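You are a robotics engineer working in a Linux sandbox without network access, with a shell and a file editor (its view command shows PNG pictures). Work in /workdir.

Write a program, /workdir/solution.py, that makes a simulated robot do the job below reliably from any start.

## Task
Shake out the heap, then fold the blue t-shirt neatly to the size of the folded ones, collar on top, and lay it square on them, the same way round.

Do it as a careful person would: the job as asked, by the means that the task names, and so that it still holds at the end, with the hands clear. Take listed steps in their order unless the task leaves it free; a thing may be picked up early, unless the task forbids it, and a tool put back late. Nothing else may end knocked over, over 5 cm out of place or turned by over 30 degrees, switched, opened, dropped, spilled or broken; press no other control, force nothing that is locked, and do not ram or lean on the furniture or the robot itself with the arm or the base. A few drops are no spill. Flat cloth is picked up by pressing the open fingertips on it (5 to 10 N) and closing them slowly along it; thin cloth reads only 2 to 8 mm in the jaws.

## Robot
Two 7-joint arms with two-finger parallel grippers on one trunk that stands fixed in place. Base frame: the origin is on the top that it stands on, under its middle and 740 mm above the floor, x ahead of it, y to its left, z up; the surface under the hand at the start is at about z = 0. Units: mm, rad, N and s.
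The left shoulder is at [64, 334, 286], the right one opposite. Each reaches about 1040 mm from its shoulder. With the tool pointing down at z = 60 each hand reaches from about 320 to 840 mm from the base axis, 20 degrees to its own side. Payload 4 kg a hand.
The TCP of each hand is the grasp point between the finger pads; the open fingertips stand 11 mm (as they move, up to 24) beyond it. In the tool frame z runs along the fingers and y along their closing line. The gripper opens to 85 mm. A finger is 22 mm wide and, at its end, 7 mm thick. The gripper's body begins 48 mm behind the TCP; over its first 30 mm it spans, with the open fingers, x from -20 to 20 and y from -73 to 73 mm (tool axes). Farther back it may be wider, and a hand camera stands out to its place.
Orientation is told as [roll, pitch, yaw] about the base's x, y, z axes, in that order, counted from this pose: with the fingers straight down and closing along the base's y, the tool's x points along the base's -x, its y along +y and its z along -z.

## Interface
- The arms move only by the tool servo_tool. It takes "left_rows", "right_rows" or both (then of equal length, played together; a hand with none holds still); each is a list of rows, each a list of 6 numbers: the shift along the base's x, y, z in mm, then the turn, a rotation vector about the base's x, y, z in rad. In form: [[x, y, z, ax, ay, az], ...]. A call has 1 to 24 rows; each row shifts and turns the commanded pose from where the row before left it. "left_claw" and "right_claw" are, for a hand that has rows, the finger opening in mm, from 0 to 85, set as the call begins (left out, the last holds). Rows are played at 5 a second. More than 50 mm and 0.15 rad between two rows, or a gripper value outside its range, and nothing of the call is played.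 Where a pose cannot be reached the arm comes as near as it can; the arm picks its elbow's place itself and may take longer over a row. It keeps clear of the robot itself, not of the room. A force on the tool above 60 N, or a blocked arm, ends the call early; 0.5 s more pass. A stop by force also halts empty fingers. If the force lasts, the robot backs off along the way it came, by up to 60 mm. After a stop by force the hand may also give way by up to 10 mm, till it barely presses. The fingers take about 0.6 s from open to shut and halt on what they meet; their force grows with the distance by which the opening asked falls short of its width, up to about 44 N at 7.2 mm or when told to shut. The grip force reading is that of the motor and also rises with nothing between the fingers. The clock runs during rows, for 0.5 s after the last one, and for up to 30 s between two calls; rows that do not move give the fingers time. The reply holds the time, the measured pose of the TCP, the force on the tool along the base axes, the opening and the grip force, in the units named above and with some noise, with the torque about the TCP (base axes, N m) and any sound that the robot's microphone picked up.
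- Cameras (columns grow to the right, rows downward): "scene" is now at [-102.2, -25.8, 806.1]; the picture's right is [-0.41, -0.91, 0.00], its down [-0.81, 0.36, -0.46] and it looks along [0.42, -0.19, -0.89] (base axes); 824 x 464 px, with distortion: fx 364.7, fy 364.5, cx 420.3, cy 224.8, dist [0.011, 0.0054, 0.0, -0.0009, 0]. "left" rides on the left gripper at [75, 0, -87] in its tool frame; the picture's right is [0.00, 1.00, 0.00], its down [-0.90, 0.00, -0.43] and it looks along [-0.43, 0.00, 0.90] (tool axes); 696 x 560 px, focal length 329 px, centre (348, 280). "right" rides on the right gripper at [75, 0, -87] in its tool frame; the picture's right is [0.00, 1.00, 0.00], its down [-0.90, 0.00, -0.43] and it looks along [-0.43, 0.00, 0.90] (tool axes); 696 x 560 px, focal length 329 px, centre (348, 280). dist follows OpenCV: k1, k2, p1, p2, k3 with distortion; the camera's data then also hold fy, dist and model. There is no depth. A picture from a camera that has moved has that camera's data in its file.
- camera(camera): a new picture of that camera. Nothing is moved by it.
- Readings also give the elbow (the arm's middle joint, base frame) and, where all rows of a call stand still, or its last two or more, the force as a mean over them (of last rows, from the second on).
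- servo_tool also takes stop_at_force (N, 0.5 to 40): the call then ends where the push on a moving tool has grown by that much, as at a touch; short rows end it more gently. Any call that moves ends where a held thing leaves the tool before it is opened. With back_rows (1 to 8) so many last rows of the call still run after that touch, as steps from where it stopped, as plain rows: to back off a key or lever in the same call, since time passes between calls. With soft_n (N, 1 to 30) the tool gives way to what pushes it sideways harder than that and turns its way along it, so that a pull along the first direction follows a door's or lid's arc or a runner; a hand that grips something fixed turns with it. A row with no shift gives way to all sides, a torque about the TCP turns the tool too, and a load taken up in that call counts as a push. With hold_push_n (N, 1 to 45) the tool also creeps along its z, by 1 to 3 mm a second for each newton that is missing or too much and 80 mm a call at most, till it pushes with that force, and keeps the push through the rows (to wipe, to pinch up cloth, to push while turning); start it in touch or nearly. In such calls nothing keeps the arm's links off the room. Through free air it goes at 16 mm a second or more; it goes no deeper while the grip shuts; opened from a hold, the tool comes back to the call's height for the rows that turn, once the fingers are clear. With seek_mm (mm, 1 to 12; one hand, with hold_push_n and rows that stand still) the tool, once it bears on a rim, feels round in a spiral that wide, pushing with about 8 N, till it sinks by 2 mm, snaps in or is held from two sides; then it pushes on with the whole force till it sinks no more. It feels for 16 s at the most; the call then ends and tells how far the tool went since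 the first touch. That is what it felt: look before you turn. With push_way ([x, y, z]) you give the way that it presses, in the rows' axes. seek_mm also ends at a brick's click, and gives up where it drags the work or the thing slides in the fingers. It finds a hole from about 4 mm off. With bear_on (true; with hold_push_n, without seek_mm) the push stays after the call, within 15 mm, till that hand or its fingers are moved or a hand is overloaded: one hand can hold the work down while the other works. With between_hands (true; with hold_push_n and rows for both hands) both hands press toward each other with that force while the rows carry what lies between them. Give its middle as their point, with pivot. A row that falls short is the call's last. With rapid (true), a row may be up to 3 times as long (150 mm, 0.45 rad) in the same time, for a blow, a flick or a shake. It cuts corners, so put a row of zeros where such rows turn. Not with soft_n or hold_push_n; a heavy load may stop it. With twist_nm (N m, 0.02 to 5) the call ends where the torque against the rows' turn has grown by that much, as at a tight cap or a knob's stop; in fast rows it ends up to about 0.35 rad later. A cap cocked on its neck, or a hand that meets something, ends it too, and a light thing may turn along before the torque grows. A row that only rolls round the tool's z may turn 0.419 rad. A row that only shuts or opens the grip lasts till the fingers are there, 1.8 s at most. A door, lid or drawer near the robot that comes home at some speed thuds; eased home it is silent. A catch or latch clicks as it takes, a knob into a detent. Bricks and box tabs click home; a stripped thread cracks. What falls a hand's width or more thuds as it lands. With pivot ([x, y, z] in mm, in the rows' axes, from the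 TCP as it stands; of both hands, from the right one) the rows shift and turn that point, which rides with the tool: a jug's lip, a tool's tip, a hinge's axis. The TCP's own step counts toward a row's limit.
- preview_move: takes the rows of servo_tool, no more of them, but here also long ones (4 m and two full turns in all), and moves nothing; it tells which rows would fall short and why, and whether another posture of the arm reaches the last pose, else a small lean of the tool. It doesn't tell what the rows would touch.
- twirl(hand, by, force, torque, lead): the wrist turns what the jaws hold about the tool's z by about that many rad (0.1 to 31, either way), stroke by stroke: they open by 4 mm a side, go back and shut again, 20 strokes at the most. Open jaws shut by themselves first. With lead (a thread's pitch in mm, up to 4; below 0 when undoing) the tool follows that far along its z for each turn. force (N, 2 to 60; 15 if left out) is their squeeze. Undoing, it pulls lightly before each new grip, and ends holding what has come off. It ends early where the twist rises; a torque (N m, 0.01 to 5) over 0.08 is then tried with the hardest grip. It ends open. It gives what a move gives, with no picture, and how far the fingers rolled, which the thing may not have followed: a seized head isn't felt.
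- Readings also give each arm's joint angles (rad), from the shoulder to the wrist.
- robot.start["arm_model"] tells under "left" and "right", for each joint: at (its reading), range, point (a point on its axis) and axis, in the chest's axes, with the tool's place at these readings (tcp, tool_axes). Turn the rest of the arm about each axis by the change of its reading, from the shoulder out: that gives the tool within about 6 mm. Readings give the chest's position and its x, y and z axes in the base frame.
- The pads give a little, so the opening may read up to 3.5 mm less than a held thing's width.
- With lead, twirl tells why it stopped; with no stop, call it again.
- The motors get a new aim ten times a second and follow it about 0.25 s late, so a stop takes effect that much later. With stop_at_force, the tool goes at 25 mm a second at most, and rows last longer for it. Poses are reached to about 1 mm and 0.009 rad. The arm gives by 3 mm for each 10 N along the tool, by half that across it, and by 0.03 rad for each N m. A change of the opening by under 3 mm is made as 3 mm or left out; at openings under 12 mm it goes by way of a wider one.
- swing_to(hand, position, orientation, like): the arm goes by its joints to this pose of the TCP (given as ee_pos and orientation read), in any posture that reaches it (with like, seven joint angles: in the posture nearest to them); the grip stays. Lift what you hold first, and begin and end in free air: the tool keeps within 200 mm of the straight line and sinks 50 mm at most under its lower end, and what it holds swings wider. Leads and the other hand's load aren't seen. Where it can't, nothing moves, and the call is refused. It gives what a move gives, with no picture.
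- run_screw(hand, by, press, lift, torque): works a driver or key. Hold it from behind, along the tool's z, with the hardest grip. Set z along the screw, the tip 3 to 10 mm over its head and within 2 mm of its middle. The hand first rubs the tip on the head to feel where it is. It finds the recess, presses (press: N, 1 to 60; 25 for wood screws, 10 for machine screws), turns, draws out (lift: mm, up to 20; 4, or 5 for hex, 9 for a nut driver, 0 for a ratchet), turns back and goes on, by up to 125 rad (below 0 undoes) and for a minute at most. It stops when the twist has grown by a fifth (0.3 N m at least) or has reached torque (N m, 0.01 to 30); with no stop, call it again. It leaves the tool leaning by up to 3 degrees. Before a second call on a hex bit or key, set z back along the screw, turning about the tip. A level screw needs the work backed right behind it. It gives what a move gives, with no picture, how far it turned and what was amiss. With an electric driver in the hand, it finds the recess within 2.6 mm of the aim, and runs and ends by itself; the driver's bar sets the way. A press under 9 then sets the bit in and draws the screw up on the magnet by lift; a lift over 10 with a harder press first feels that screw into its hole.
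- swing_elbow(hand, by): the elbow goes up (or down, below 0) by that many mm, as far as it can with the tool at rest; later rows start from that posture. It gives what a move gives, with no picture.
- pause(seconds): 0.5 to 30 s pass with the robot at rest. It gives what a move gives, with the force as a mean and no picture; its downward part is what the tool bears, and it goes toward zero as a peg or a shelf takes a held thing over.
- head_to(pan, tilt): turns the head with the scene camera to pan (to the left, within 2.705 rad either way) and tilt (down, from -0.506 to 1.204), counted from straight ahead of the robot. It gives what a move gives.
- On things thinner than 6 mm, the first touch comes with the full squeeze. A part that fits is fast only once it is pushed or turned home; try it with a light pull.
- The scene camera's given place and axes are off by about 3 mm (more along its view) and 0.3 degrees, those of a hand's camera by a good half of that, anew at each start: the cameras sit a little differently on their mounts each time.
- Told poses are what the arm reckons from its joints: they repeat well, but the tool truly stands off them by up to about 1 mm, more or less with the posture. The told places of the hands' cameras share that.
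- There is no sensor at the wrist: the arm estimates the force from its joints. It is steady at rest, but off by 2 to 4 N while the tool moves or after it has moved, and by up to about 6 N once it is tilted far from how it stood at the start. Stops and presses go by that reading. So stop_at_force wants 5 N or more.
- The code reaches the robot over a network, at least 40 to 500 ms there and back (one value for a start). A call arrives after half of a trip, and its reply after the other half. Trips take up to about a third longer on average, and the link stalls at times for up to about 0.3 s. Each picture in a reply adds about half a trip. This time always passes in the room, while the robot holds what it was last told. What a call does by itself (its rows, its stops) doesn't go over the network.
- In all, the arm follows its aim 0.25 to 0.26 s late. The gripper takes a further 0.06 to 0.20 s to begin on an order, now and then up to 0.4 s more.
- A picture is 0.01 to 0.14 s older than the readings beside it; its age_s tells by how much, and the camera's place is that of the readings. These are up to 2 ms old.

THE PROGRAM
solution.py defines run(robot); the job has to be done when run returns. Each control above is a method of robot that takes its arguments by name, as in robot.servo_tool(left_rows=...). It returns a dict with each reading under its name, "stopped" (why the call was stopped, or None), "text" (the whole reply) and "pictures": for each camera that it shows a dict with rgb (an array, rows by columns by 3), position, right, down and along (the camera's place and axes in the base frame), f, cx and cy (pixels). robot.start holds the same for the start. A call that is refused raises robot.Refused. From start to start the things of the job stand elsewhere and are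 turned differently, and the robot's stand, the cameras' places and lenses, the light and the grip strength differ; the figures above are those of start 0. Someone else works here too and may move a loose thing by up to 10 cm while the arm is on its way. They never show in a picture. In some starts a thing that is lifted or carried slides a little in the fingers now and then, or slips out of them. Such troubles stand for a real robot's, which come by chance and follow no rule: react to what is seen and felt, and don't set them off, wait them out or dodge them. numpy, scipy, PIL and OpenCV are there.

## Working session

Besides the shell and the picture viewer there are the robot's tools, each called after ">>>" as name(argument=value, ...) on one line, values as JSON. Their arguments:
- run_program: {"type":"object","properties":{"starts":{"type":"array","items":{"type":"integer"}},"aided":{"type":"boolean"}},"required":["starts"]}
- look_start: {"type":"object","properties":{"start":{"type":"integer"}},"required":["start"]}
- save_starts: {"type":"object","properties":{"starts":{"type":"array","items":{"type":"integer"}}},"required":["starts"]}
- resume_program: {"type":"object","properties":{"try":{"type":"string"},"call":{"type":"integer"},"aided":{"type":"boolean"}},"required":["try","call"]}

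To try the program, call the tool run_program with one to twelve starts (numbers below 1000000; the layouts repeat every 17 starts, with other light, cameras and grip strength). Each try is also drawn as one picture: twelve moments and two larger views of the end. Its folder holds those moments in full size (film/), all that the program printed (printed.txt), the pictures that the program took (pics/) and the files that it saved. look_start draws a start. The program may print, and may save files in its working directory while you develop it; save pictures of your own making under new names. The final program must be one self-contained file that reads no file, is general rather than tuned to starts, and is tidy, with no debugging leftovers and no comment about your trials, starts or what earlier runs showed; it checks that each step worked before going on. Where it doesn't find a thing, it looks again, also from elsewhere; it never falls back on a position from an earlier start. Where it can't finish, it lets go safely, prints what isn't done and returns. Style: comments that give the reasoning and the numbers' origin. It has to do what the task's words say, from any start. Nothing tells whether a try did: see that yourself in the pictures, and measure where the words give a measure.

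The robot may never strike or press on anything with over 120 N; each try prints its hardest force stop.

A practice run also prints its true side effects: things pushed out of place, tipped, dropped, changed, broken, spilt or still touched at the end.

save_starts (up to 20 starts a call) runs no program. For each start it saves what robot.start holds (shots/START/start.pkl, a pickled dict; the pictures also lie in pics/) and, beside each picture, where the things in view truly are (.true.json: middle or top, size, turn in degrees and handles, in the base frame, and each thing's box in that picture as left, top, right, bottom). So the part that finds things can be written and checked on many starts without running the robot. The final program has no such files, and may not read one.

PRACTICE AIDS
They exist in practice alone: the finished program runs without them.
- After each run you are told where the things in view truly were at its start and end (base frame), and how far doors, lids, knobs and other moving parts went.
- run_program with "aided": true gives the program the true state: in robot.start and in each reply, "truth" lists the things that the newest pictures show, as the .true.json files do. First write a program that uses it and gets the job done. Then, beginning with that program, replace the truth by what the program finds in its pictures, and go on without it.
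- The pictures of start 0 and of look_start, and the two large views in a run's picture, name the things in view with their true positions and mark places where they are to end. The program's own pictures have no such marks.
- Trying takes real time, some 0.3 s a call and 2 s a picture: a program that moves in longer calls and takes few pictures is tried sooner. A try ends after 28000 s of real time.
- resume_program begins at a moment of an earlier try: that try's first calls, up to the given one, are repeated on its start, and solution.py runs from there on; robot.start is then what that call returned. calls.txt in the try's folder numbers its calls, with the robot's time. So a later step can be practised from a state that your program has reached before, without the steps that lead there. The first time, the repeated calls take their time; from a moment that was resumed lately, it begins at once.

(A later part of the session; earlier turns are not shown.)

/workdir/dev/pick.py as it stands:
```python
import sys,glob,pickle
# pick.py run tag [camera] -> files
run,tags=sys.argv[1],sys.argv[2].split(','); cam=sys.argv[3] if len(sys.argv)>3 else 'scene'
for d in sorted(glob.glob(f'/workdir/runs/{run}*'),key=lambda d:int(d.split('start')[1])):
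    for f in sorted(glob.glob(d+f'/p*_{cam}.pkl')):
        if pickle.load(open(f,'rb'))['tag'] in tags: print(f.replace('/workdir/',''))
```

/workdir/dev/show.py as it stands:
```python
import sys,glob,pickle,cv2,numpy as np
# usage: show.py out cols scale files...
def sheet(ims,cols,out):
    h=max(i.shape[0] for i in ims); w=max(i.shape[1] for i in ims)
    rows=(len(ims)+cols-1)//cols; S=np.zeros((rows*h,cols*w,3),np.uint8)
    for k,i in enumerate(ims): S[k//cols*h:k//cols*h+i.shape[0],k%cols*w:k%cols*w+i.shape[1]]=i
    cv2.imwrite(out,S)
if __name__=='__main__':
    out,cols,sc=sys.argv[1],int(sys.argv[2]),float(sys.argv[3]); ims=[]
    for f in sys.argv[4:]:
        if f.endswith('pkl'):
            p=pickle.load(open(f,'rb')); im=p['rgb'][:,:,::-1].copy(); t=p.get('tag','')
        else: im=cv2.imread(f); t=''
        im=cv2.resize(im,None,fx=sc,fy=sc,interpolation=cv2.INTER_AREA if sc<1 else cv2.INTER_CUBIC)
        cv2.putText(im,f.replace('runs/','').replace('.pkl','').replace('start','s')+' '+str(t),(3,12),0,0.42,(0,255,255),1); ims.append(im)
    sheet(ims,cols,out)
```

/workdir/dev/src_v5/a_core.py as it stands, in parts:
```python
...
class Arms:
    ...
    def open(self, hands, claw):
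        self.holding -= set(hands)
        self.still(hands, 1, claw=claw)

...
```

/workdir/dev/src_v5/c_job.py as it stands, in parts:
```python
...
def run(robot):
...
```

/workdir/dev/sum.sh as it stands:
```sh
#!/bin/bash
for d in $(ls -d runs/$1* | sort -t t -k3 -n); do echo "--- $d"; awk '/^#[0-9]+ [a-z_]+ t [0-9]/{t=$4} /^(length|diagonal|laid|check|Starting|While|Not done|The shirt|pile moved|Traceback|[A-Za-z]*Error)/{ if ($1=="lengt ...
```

View /tmp/a.png

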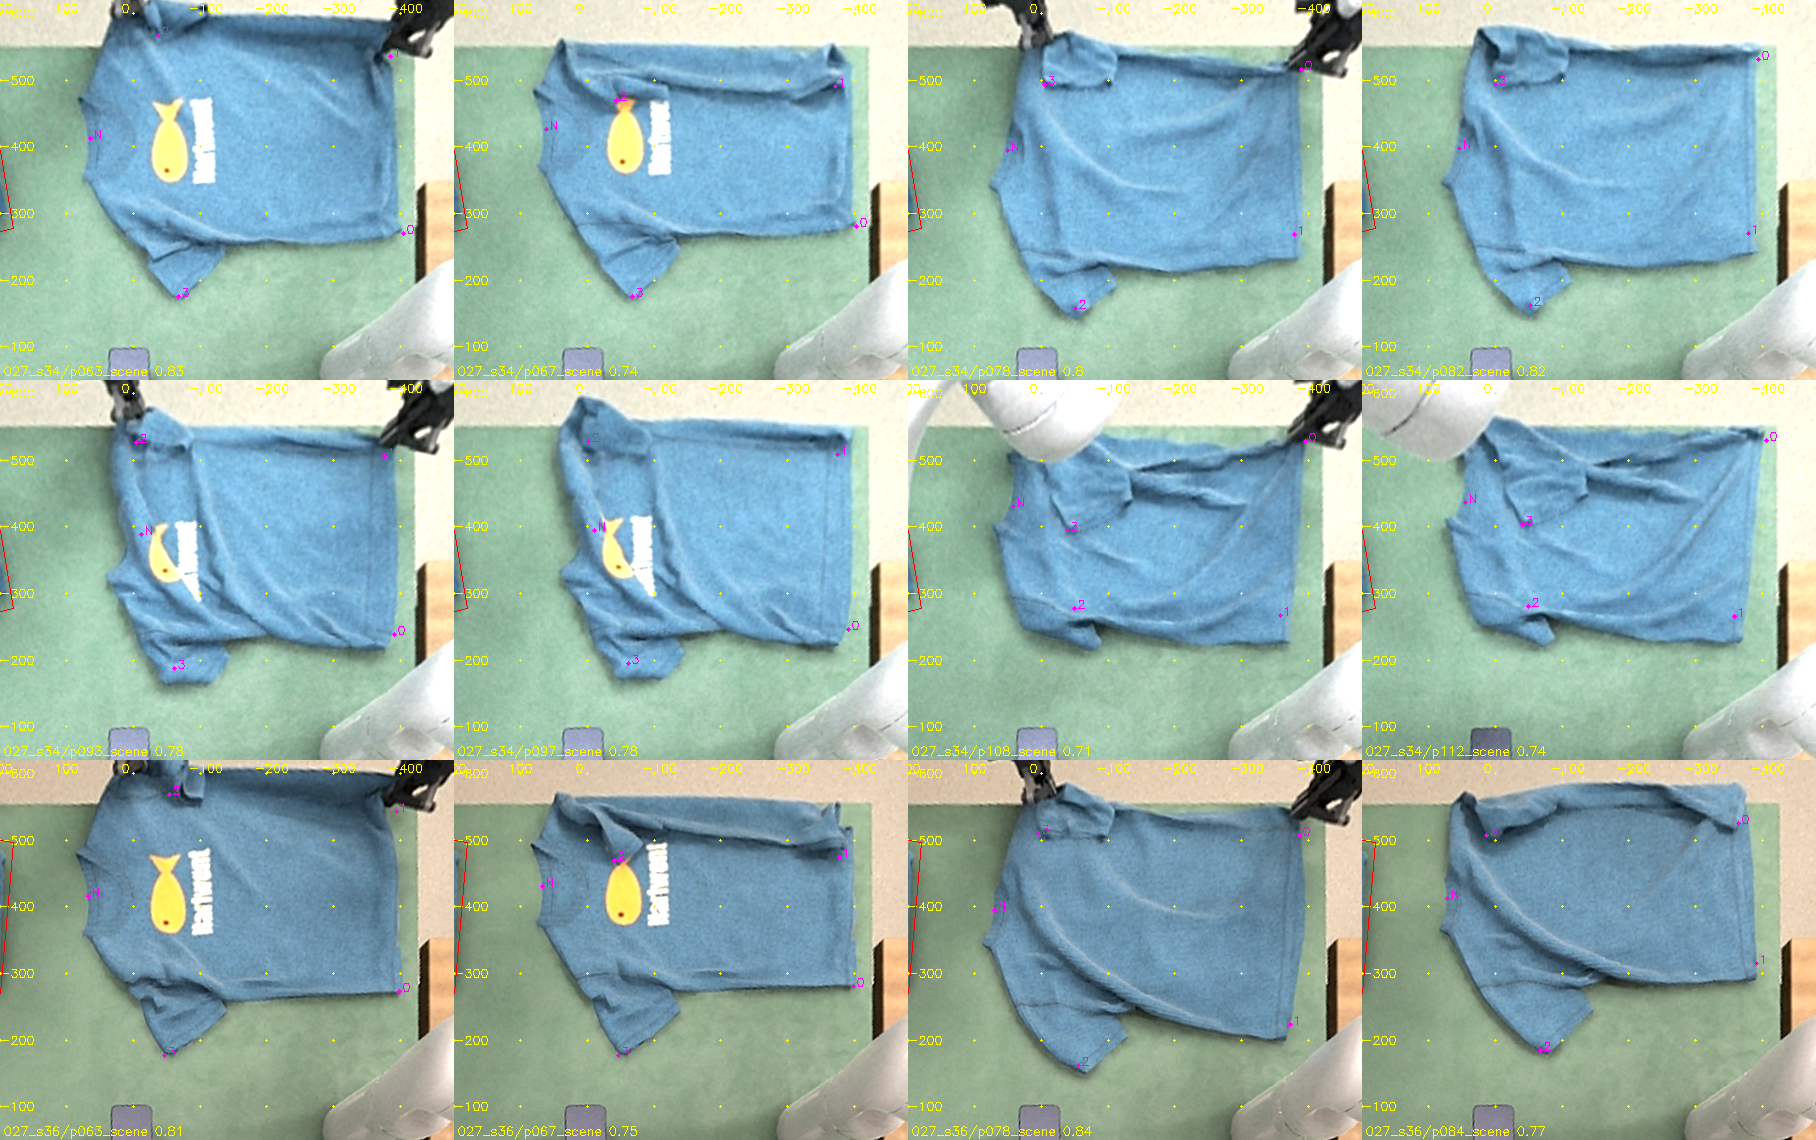

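```bash
cd /workdir; cat dev/crop.py; python3 dev/crop.py /tmp/a.png 6 1.0 270,0,580,400 $(for s in 34 36 35 40; do python3 dev/pick.py 027_start$s hold_side | head -3; done) $(for s in 38 43 44; do python3 dev/pick.py 027_start$s hold_side | head -2; done)
```

```text
import pickle,cv2,numpy as np,sys
sys.path.insert(0,'/workdir/dev')
from show import sheet
# crop.py out cols scale x0,y0,x1,y1 files
out,cols,sc=sys.argv[1],int(sys.argv[2]),float(sys.argv[3]); b=list(map(int,sys.argv[4].split(','))); ims=[]
for f in sys.argv[5:]:
    im=pickle.load(open(f,'rb'))['rgb'][b[1]:b[3],b[0]:b[2],::-1]
    im=np.clip(im*(125/max(np.median(im),40)),0,255).astype(np.uint8)
    im=cv2.resize(im,None,fx=sc,fy=sc,interpolation=cv2.INTER_CUBIC)
    cv2.putText(im,f.replace('runs/','').replace('.pkl','').replace('start','s'),(3,12),0,0.42,(0,255,255),1); ims.append(im)
sheet(ims,cols,out)
```

View /tmp/a.png

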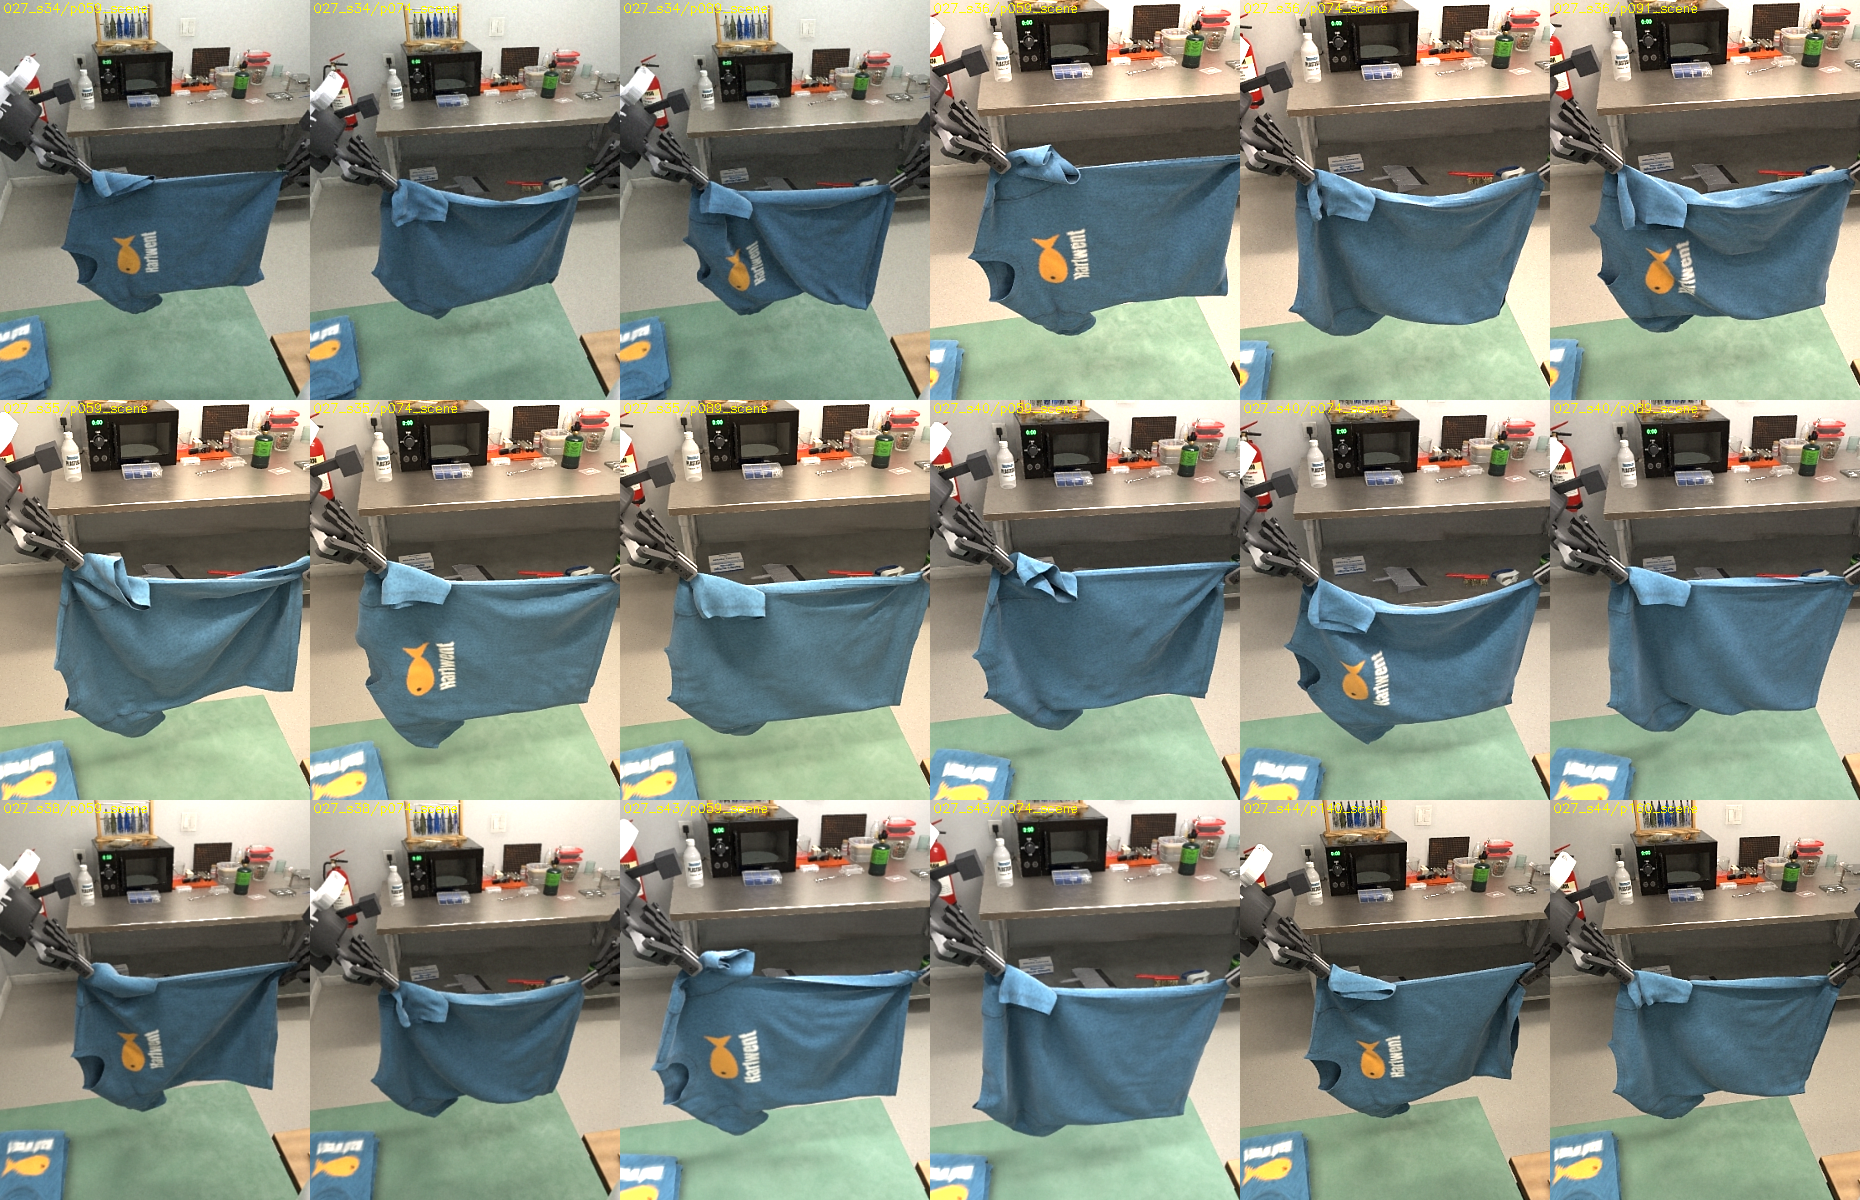

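```bash
cd /workdir; for s in 34 36 35 40 38 43 44; do echo "-- $s"; awk '/^near/{print} /^== hold_side/{f=1} f&&/^ +[lr] /{l[$1]=$0} /^== lay_side/{if(f){print l["l"]; print l["r"]}; f=0} /^laid/{print}' runs/027_start$s/log.txt | sed 's/array//g; s/np.float[0-9]*//g' | cut -c1-130 | head -11; done; grep -n "force" dev/x*.py dev/e*.py dev/f*.py | head -20
```

```text
-- 34
      l [400.4, 35.4, 570.8] F [-1.2, -1.6, -1.6] op 3.2 8.7 [-0.2, 0.2, -0.7, 1.1, -0.5, 1.6, 1.0]
      r [394.3, -349.7, 517.8] F [2.3, 4.0, 0.5] op 2.3 38.2 [-0.7, 0.1, -0.1, 1.4, -0.7, 1.9, 2.0]
laid [418.5  76.3] 0.8 print 9784.0 near/collar/sleeve [3. 9. 5.] grips [([173.6,  91.3]), ([115.7, 445.5])]
near {'left': ([-167.5,  101. ]), 'right': ([-131.9,  462. ])}
      l [401.0, 46.7, 550.3] F [-1.8, -1.6, -0.8] op 2.3 37.8 [-0.5, 0.2, -1.0, 1.2, -0.4, 1.5, 1.1]
      r [394.2, -349.7, 513.8] F [1.7, 1.9, 0.8] op 3.6 9.5 [-0.8, 0.1, -0.1, 1.4, -0.7, 1.9, 2.0]
laid [373.1  82.8] 1.9 print 0.0 near/collar/sleeve [ 5. 37. 18.] grips [([176.5, 101.7]), ([127.6, 465.6])]
near {'left': ([-179.8,  101.3]), 'right': ([-135.1,  458.5])}
      l [400.8, 45.9, 559.3] F [-1.0, -0.9, -1.6] op 3.2 6.2 [-0.6, 0.3, -1.3, 1.1, -0.3, 1.5, 0.9]
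      r [393.8, -348.5, 516.3] F [1.0, 5.1, 2.4] op 3.6 7.8 [-1.0, 0.1, -0.3, 1.4, -0.7, 1.9, 2.0]
laid [426.1  68.3] -5.9 print 5928.0 near/collar/sleeve [ 6. 49.  4.] grips [([148. ,  66.8]), ([138.7, 433.7])]
-- 36
      l [400.2, 35.7, 565.9] F [0.4, -0.7, 0.2] op 3.6 7.6 [-0.2, 0.2, -0.7, 1.1, -0.5, 1.6, 1.1]
      r [394.8, -349.7, 516.9] F [-0.7, 0.8, 0.6] op 2.0 32.4 [-0.8, 0.1, -0.1, 1.4, -0.7, 1.9, 2.0]
laid [413.6  78.8] 2.4 print 9128.0 near/collar/sleeve [ 2. 11.  9.] grips [([178. , 100.6]), ([111. , 451.7])]
near {'left': ([-174.1,  100.9]), 'right': ([-139.1,  464.3])}
      l [400.4, 45.5, 548.7] F [1.6, -0.3, 0.6] op 2.7 32.0 [-0.6, 0.3, -1.1, 1.2, -0.4, 1.5, 1.0]
      r [395.6, -348.8, 514.1] F [-1.4, 0.2, 0.5] op 2.0 31.6 [-0.8, 0.1, -0.1, 1.4, -0.7, 1.9, 2.0]
laid [437.9  73.7] -9.8 print 0.0 near/collar/sleeve [ 5. 13.  0.] grips [([136.9,  65.3]), ([164.9, 429.5])]
laid [435.5  86.4] 0.5 print 0.0 near/collar/sleeve [ 4. 22.  0.] grips [([143.5,  79.1]), ([168.6, 442.8])]
near {'left': ([-189.7,  101.1]), 'right': ([-138.7,  463.6])}
      l [400.4, 46.5, 565.0] F [0.9, -1.7, -0.5] op 3.6 3.2 [-0.6, 0.3, -1.2, 1.1, -0.3, 1.5, 0.9]
      r [393.9, -348.7, 514.8] F [-0.8, 0.8, 1.2] op 3.6 10.2 [-0.8, 0.1, -0.1, 1.4, -0.7, 1.9, 2.0]
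-- 35
      l [400.6, 34.9, 570.9] F [1.1, -0.4, -1.1] op 2.1 29.2 [-0.2, 0.2, -0.7, 1.1, -0.5, 1.6, 1.1]
      r [394.3, -350.4, 516.5] F [1.3, 2.7, 0.4] op 3.1 30.2 [-0.7, 0.1, -0.1, 1.4, -0.7, 1.9, 2.0]
laid [392.9  44.4] 5.3 print 0.0 near/collar/sleeve [ 2. 12.  3.] grips [([189.4, 106.8]), ([103. , 454.1])]
near {'left': ([-188.8,  100.9]), 'right': ([-135.9,  449.6])}
      l [400.8, 45.5, 567.5] F [0.4, 1.0, -1.5] op 3.6 4.9 [-0.6, 0.3, -1.3, 1.1, -0.3, 1.5, 0.9]
      r [394.8, -350.0, 514.3] F [2.1, 1.4, 0.3] op 2.3 29.9 [-0.8, 0.1, -0.1, 1.4, -0.7, 1.9, 2.0]
laid [384.5  34. ] -1.2 print 8760.0 near/collar/sleeve [3. 6. 3.] grips [([189.6,  74.2]), ([143.5, 441. ])]
near {'left': ([-182.1,   99.7]), 'right': ([-141.8,  452.2])}
      l [400.2, 45.9, 554.4] F [1.0, 1.0, -1.3] op 2.7 29.4 [-2.1, -0.2, -2.0, 1.2, -1.0, 1.8, 1.4]
      r [394.5, -350.5, 514.8] F [1.5, 3.5, 0.3] op 2.7 29.7 [-1.0, 0.1, -0.3, 1.4, -0.7, 1.9, 2.0]
laid [378.6  37.1] -0.9 print 0.0 near/collar/sleeve [ 2.  6. 17.] grips [([188.8,  77.8]), ([153.3, 445.2])]
-- 40
      l [400.3, 35.2, 567.7] F [0.7, -2.5, 1.8] op 2.9 39.6 [-0.2, 0.2, -0.7, 1.1, -0.5, 1.6, 1.1]
      r [394.6, -350.6, 517.5] F [-1.7, 0.5, -2.8] op 2.9 4.7 [-0.8, 0.1, -0.1, 1.4, -0.7, 1.9, 2.0]
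laid [418.6  70.4] -0.2 print 0.0 near/collar/sleeve [ 4.  5. 26.] grips [([177.1, 105.4]), ([125.3, 460. ])]
near {'left': ([-165.5,  101.3]), 'right': ([-136.1,  463.9])}
      l [400.5, 46.1, 545.7] F [-0.1, -0.5, 3.4] op 1.9 39.5 [-0.6, 0.3, -1.3, 1.2, -0.3, 1.5, 1.0]
      r [394.4, -350.0, 515.2] F [0.3, 1.2, -0.8] op 1.9 40.4 [-0.9, 0.1, -0.2, 1.4, -0.7, 1.9, 2.0]
laid [357.5  42.9] -0.5 print 7168.0 near/collar/sleeve [ 5. 12. 34.] grips [([195.2,  76.4]), ([169.6, 442.9])]
near {'left': ([-178.4,   98.6]), 'right': ([-143.6,  455.1])}
      l [400.4, 46.6, 550.3] F [0.2, -0.8, 3.0] op 3.2 40.0 [-2.1, -0.3, -1.9, 1.2, -1.0, 1.9, 1.4]
      r [393.7, -349.4, 515.7] F [-0.3, 1.0, -1.6] op 2.9 39.4 [-1.1, 0.1, -0.5, 1.4, -0.7, 1.9, 2.0]
laid [396.6  53.9] -2.1 print 0.0 near/collar/sleeve [ 3.  4. 18.] grips [([170.9,  83.2]), ([150.4, 450.4])]
-- 38
      l [400.6, 35.5, 570.5] F [-1.9, 0.3, -3.1] op 2.4 20.5 [-0.2, 0.2, -0.7, 1.1, -0.5, 1.6, 1.0]
      r [393.8, -350.8, 517.2] F [0.2, 0.8, -0.4] op 1.6 20.9 [-0.8, 0.1, -0.1, 1.4, -0.7, 1.9, 2.0]
laid [397.7  64. ] 3.4 print 10412.0 near/collar/sleeve [11.  7.  0.] grips [([189.5,  90.7]), ([114.3, 442.2])]
near {'left': ([-167.7,  100.9]), 'right': ([-136.2,  467.7])}
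      l [400.3, 46.4, 544.3] F [-1.9, 1.1, -4.7] op 3.2 21.2 [-0.6, 0.2, -1.1, 1.2, -0.4, 1.5, 1.0]
      r [395.1, -349.9, 511.7] F [0.0, 1.0, -0.4] op 2.4 20.7 [-0.8, 0.1, -0.1, 1.4, -0.7, 1.9, 2.0]
laid [424.4  80.6] -8.2 print 0.0 near/collar/sleeve [ 8. 20.  7.] grips [([139.6,  76.3]), ([160.1, 443.3])]
near {'left': ([-182.4,   99.1]), 'right': ([-136.9,  455.2])}
      l [400.4, 46.5, 558.9] F [-1.5, -1.1, -5.3] op 4.0 2.5 [-0.6, 0.3, -1.3, 1.1, -0.3, 1.5, 0.9]
      r [393.5, -349.8, 514.1] F [-0.3, -0.6, -0.1] op 3.5 5.9 [-1.1, 0.1, -0.5, 1.4, -0.7, 1.9, 2.0]
laid [404.7  56.3] -2.0 print 8092.0 near/collar/sleeve [ 3. 10. 37.] grips [([162.5,  65.9]), ([129. , 433.4])]
-- 43
      l [399.0, 35.6, 570.6] F [-2.0, -1.8, -4.6] op 4.0 22.6 [-0.2, 0.2, -0.7, 1.1, -0.5, 1.6, 1.1]
      r [393.9, -349.8, 518.6] F [-0.4, 2.0, 0.5] op 2.6 23.2 [-0.7, 0.1, -0.1, 1.3, -0.7, 1.9, 2.0]
laid [434.6  87.9] 0.5 print 9400.0 near/collar/sleeve [2. 9. 0.] grips [([157.1, 109.4]), ([101.2, 462.3])]
near {'left': ([-193. ,  101.2]), 'right': ([-138.3,  468. ])}
      l [400.3, 45.7, 568.5] F [-2.4, 0.4, -3.0] op 2.3 22.3 [-0.5, 0.3, -1.1, 1.1, -0.4, 1.6, 1.0]
      r [393.9, -348.6, 513.2] F [-1.3, -0.8, 1.7] op 2.0 22.5 [-0.8, 0.1, -0.1, 1.4, -0.7, 1.9, 2.0]
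laid [424.4  80.4] -7.2 print 0.0 near/collar/sleeve [ 8. 19.  0.] grips [([164.4,  80.2]), ([156.7, 448.9])]
laid [416.4  84.5] 0.2 print 0.0 near/collar/sleeve [ 4. 15.  0.] grips [([176.9,  85.7]), ([168.3, 453.7])]
near {'left': ([-184.1,  100.1]), 'right': ([-141.3,  466.9])}
      l [399.5, 46.8, 556.8] F [1.1, -0.1, -3.5] op 3.3 22.6 [-0.6, 0.3, -1.3, 1.1, -0.3, 1.5, 0.9]
      r [395.4, -347.5, 516.3] F [-0.2, -0.1, 0.1] op 2.6 22.6 [-0.9, 0.1, -0.3, 1.3, -0.7, 1.9, 2.0]
-- 44
      l [399.5, 34.8, 567.7] F [-3.8, -1.9, 0.3] op 2.0 28.5 [-0.3, 0.2, -0.7, 1.1, -0.5, 1.6, 1.1]
      r [393.9, -350.6, 518.5] F [-1.0, -0.7, 1.5] op 2.8 28.7 [-1.1, 0.1, -0.5, 1.3, -0.6, 1.9, 1.9]
laid [367.1  90.8] 4.4 print 9668.0 near/collar/sleeve [3. 4. 0.] grips [([192.2,  91.2]), ([112. , 442.9])]
near {'left': ([-193.6,  105.4]), 'right': ([-148.4,  447.9])}
      l [399.7, 46.8, 557.7] F [-2.2, -1.7, -3.1] op 3.6 28.9 [-0.5, 0.2, -0.9, 1.1, -0.5, 1.6, 1.1]
      r [394.5, -350.7, 517.6] F [0.7, -0.4, 2.4] op 2.4 28.9 [-1.3, 0.1, -0.7, 1.3, -0.6, 1.8, 1.9]
laid [410.9  94.5] -6.8 print 0.0 near/collar/sleeve [ 7. 15.  0.] grips [([149.6,  62.2]), ([147.5, 432.9])]
laid [417.1  99.6] -0.8 print 0.0 near/collar/sleeve [ 4. 13.  0.] grips [([149.1,  65.8]), ([151.9, 437.4])]
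near {'left': ([-256.7,  144.3]), 'right': ([-150.1,  462.1])}
dev/e4.py:22:        if b.last['left_ft_force'][1]-b.last['right_ft_force'][1]<-8: break
dev/e8.py:7:        if b.last['left_ft_force'][1]-b.last['right_ft_force'][1]<-8: break
dev/fake.py:13:            t,R,_,_=s.A[h].fk(s.q[h]); r[h+'_ee_pos']=t; r[h+'_orientation']=Rotation.from_matrix(R@LEVEL_TOOL).as_euler('xyz'); r[h+'_opening']=3; r[h+'_mean force']=[0,0,0]
```

```bash
cd /workdir; cat dev/e4.py | head -40; ls runs | head -40; 
```

```text
def run(robot):
    b=Bot(robot)
    RH={'left':frame([0.45,-0.87,-0.2],[0,0,1]),'right':frame([0.45,0.87,-0.2],[0,0,1])}
    RG={'left':frame([0,-1,-0.15],[0,0,1]),'right':frame([0,1,-0.15],[0,0,1])}
    hold,free='right','left'
    b.go(hold,[410,-100,820])
    def take(free,k):
        C=np.array(b.truth['own_corners']); P=C[k]+[0,0,18]
        b.go(free,P-130*RG[free][:,2],RG[free],claw=85)
        b.snap(free,'pre')
        C=np.array(b.truth['own_corners']); P=C[k]+[0,0,18]
        b.go(free,P+3*RG[free][:,2])
        b.grip(free,0)
        b.snap(free,'got')
        assert b.last[free+'_opening']>0.5
    take('left',2)
    b.path(left=[([420,130,560],RG['left'])],right=[([420,-290,560],RG['right'])])
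    b.snap('scene','both')
    for k in range(4):
        b.path(left=[([420,140+10*k,560],RG['left'])],right=[([420,-300-10*k,560],RG['right'])])
        b.snap('scene','both')
        if b.last['left_ft_force'][1]-b.last['right_ft_force'][1]<-8: break
    b.snap('left'); b.snap('right')
002_start9
003_start0
004_start0
004_start1
004_start12
004_start5
005_start0
006_start0
007_start0
008_start0
009_start0
010_start0
011_start0
012_start0
012_start1
012_start10
012_start12
012_start3
012_start5
013_start0
014_start0
015_start0
016_start0
017_start0
018_start0
019_start0
019_start1
019_start12
019_start3
019_start5
019_start6
020_start6
021_start12
022_start0
022_start1
022_start10
022_start12
022_start13
022_start16
022_start2
```

```bash
cd /workdir; python3 dev/pick.py 027 take_sleeve | wc -l; BOX=80,620,-480,220 Z=2 GAIN=1.5 python3 dev/top.py /tmp/a.png 6 2.3 $(python3 dev/pick.py 027 take_sleeve)
```

```text
27
```

View /tmp/a.png

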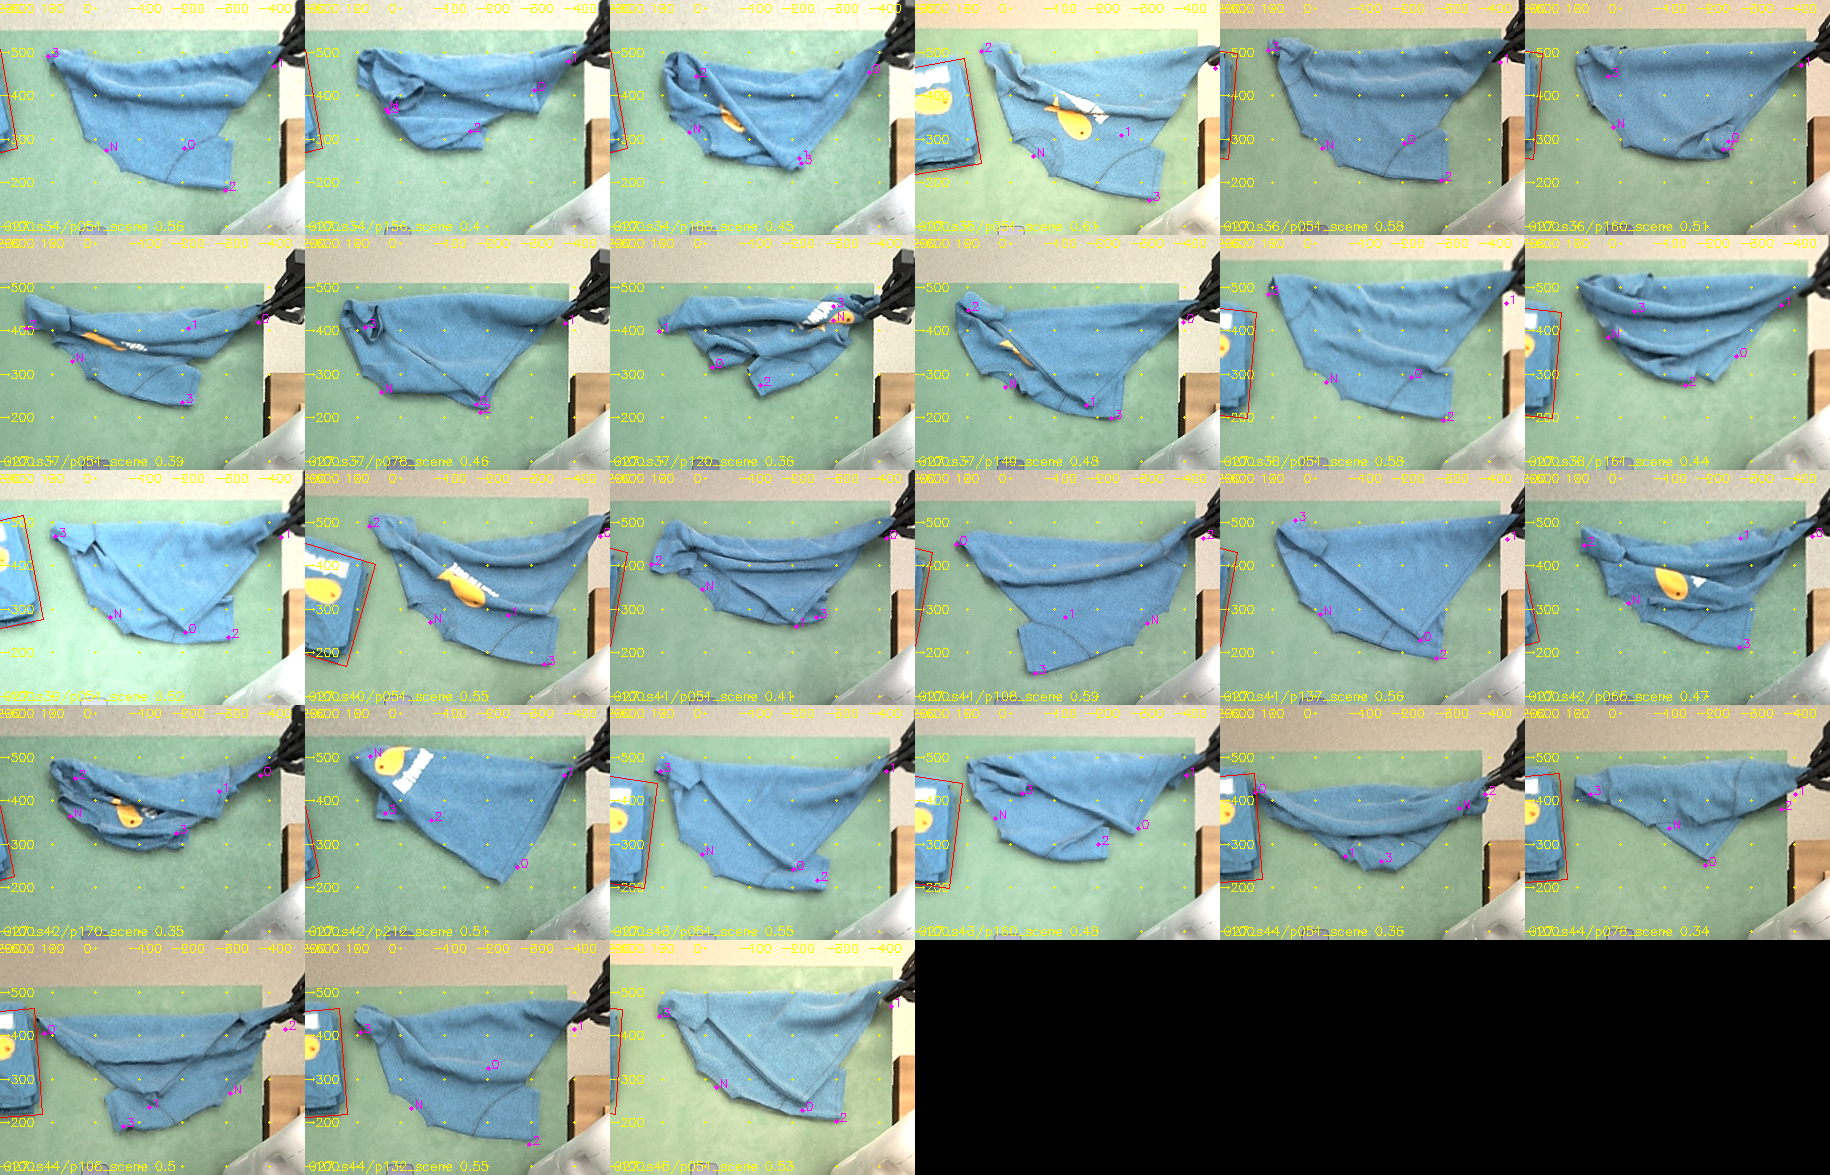

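```bash
cd /workdir; cat > dev/res.sh <<'E'
#!/bin/bash
# res.sh run... : flat lay, strip, package and result of runs
k=0
for r in "$@"; do
d=$(ls -d runs/$r*); k=$((k+1))
python3 - $d $k <<'P'
import sys,glob,pickle,os,subprocess,cv2,numpy as np
d,k=sys.argv[1:]
def tagged(cam,tag): return [f for f in sorted(glob.glob(d+f'/p*_{cam}.pkl')) if pickle.load(open(f,'rb'))['tag']==tag]
ims=[]
def top(f,box,z):
    subprocess.run(['python3','dev/top.py','/tmp/t.png','1','1.1',f],env=dict(os.environ,BOX=box,Z=str(z),GAIN='1.5')); ims.append(cv2.imread('/tmp/t.png'))
s=tagged('scene','pull_straight'); 
if s: top(s[-1],'180,580,-440,120',3)
s=tagged('left','fold_half')
if s: top(s[-1],'200,600,-440,120',10)
s=tagged('left','take_folded')
if s: top(s[-1],'200,600,-220,140',14)
s=tagged('left','check_stack')
if s:
    c=[a for a in pickle.load(open(s[-1],'rb'))['alltruth'] or [] if a['name'].startswith('folded')]
    c=c[0]['centre'] if c else pickle.load(open(s[-1],'rb'))['position']
    top(s[-1],'%d,%d,%d,%d'%(c[0]-200,c[0]+200,c[1]-180,c[1]+180),52)
h=min(i.shape[0] for i in ims); cv2.imwrite(f'/tmp/row{k}.png',np.hstack([i[:h] for i in ims]))
P
done
python3 - $k <<'P'
import sys,cv2,numpy as np
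ims=[cv2.imread(f'/tmp/row{i+1}.png') for i in range(int(sys.argv[1]))]; w=max(i.shape[1] for i in ims)
cv2.imwrite('/tmp/a.png',np.vstack([np.pad(i,((0,0),(0,w-i.shape[1]),(0,0))) for i in ims]))
P
E
dev/res.sh 027_start35 027_start39 027_start40 027_start44 027_start45; for s in 35 39 40 44 45; do echo "-- $s"; grep -A2 '^outline' runs/027_start$s/log.txt | grep -v '^--' | cut -c1-150; grep -E '^(corners|check|pile)' runs/027_start$s/log.txt | sed 's/array//g'; done
```

```text
-- 35
outline v 6.0 486.0 
   near [-103. -111. -113. -111. -113. -113. -113. -113. -111. -111. -109. -107. -105. -101.  -97.  -95.  -91.  -90.  -88.  -84.  -82.  -80.] 
   far  [97. 95. 95. 95. 95. 93. 93. 93. 95. 95. 95. 95. 93. 91. 93. 95. 95. 94. 94. 92. 92. 92.]
outline v -13.0 228.0 
   near [ -81.  -86.  -91.  -94.  -97.  -98. -100. -103. -106. -109.] 
   far  [ 99. 102. 102. 101. 100.  99.  98.  97.  96.  95.]
pile [348.7 192.6] 8.27589225769043 215.15977478027344 242.9818115234375 33.0 0.998887297217758 [ -8.3 155.4] 8852.0
corners {'left': ([-66.6, 443. ]), 'right': ([ 69.8, 449. ])}
pile [348.7 192.5] 8.471144676208496 214.4026336669922 242.60377502441406 34.0 0.998170399745332 [ -8.8 155.2] 8892.0
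corners {'left': ([-78.6, 204.2]), 'right': ([ 68.1, 213.6])}
check over [14.9 21.1  6.5  4.4] print off [-18.7 -22.9] 7680.0
-- 39
outline v 0.0 486.0 
   near [-103. -113. -110. -110. -110. -112. -114. -114. -114. -116. -114. -111. -109. -107. -105. -103.  -99.  -95.  -91.  -89.  -85.  -78.  -74.] 
   far  [ 83.  85.  86.  88.  92.  94.  96.  98.  98.  98.  94.  93.  97. 101. 103. 105. 103. 101.  97.  97.  95.  94.  88.]
outline v -16.0 222.0 
   near [ -91. -100. -100. -103. -106. -107. -108. -107. -106. -109.] 
   far  [ 84.  93.  96.  97. 100. 103. 106. 109. 112. 116.]
pile [379.9 250. ] 10.61965560913086 214.45751953125 243.1521759033203 32.0 0.9984893661398708 [ -8.9 156.1] 8960.0
corners {'left': ([-65.8, 467.9]), 'right': ([ 70.6, 471.9])}
pile [380.2 249.6] 10.007980346679688 214.2802734375 241.5675048828125 33.0 0.999220200935683 [ -8.  154.6] 9024.0
corners {'left': ([-78.2, 204.1]), 'right': ([ 86.1, 198.5])}
check over [ 3.  15.6 -2.  11.6] print off [-17.4  -9.7] 7524.0
-- 40
outline v 3.0 489.0 
   near [-106. -108. -110. -112. -114. -116. -114. -114. -114. -110. -108. -106. -104. -104. -100.  -96.  -92.  -90.  -88.  -86.  -84.  -80.  -76.] 
   far  [106. 102. 102. 102. 102. 102. 100.  98.  98.  98. 100. 100.  98.  96.  98. 100.  98.  94.  96.  96.  94.  94.  92.]
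outline v -10.0 219.0 
   near [ -92.  -95. -100. -100. -105. -108. -109. -109. -112. -115.] 
   far  [ 98. 101. 102. 102. 101. 100. 100.  97.  96.  98.]
pile [318.2 195.8] -16.26020812988284 213.36000061035156 241.9199676513672 34.0 0.9993526793032369 [ -9.7 154.8] 8708.0
corners {'left': ([-68.2, 459.6]), 'right': ([ 71.9, 464.4])}
pile [318.6 196. ] -15.94539642333987 213.06277465820312 242.06236267089844 34.0 0.9988460563151768 [-10.3 154.4] 8812.0
corners {'left': ([-83.8, 203. ]), 'right': ([ 68.7, 204.2])}
check over [ 2.4 13.7 -4.5  9.5] print off [-5.2 -3.9] 7372.0
-- 44
outline v -7.0 485.0 
   near [ -97. -105. -108. -112. -114. -113. -115. -113. -111. -110. -112. -114. -113. -113. -115. -115. -112. -110. -108. -106. -101.  -97.  -95.] 
   far  [ 93. 104. 102. 102.  98.  97.  95.  93.  91.  92.  90.  88.  87.  87.  87.  83.  82.  82.  82.  81.  79.  79.  77.]
outline v -7.0 232.0 
   near [ -83.  -89.  -94.  -97. -101. -104. -105. -107. -108. -107.] 
   far  [ 89.  96.  98. 101. 100. 100. 101. 102. 104. 107.]
pile [333.4 236.6] 3.2397005558013916 213.9657745361328 242.15345764160156 36.0 0.998929337568671 [ -8.1 155.1] 8812.0
corners {'left': ([-67.5, 473.4]), 'right': ([ 73.1, 466.1])}
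pile [333.3 236.7] 3.2397000789642334 213.73971557617188 241.96511840820312 36.0 0.9990584418805697 [ -8.2 154.7] 9016.0
corners {'left': ([-80. , 215.8]), 'right': ([ 78.6, 205.8])}
check over [28.7 -2.1  9.5  7.5] print off [-11.3 -14.9] 8300.0
-- 45
outline v 3.0 490.0 
   near [ -99. -107. -114. -113. -114. -114. -115. -116. -114. -115. -112. -110. -107. -106. -103. -101.  -98.  -95.  -93.  -90.  -87.  -85.  -80.] 
   far  [ 91.  95.  94.  97.  99. 100. 103. 109. 114. 119. 121. 118. 113. 106. 104. 103. 102. 102.  97.  94.  91.  87.  84.]
outline v -11.0 231.0 
   near [ -99. -110. -112. -117. -120. -119. -121. -122. -123. -126.  -87.] 
   far  [ 89.  96.  97.  98. 100. 101. 106. 109. 111. 116. 117.]
pile [346.5 306. ] -4.573921203613301 212.93251037597656 240.93582153320312 36.0 0.9988504782805174 [ -9.5 154.4] 8792.0
corners {'left': ([-69.5, 466.7]), 'right': ([ 65.5, 464.8])}
pile [346.3 305.3] -4.969741821289068 214.42332458496094 241.2935333251953 34.0 0.9988661771964896 [ -8.3 155. ] 8916.0
corners {'left': ([-98. , 201.2]), 'right': ([ 86.6, 217.9])}
check over [15.7 27.9  1.4  2.7] print off [-11.8 -20.1] 7836.0
```

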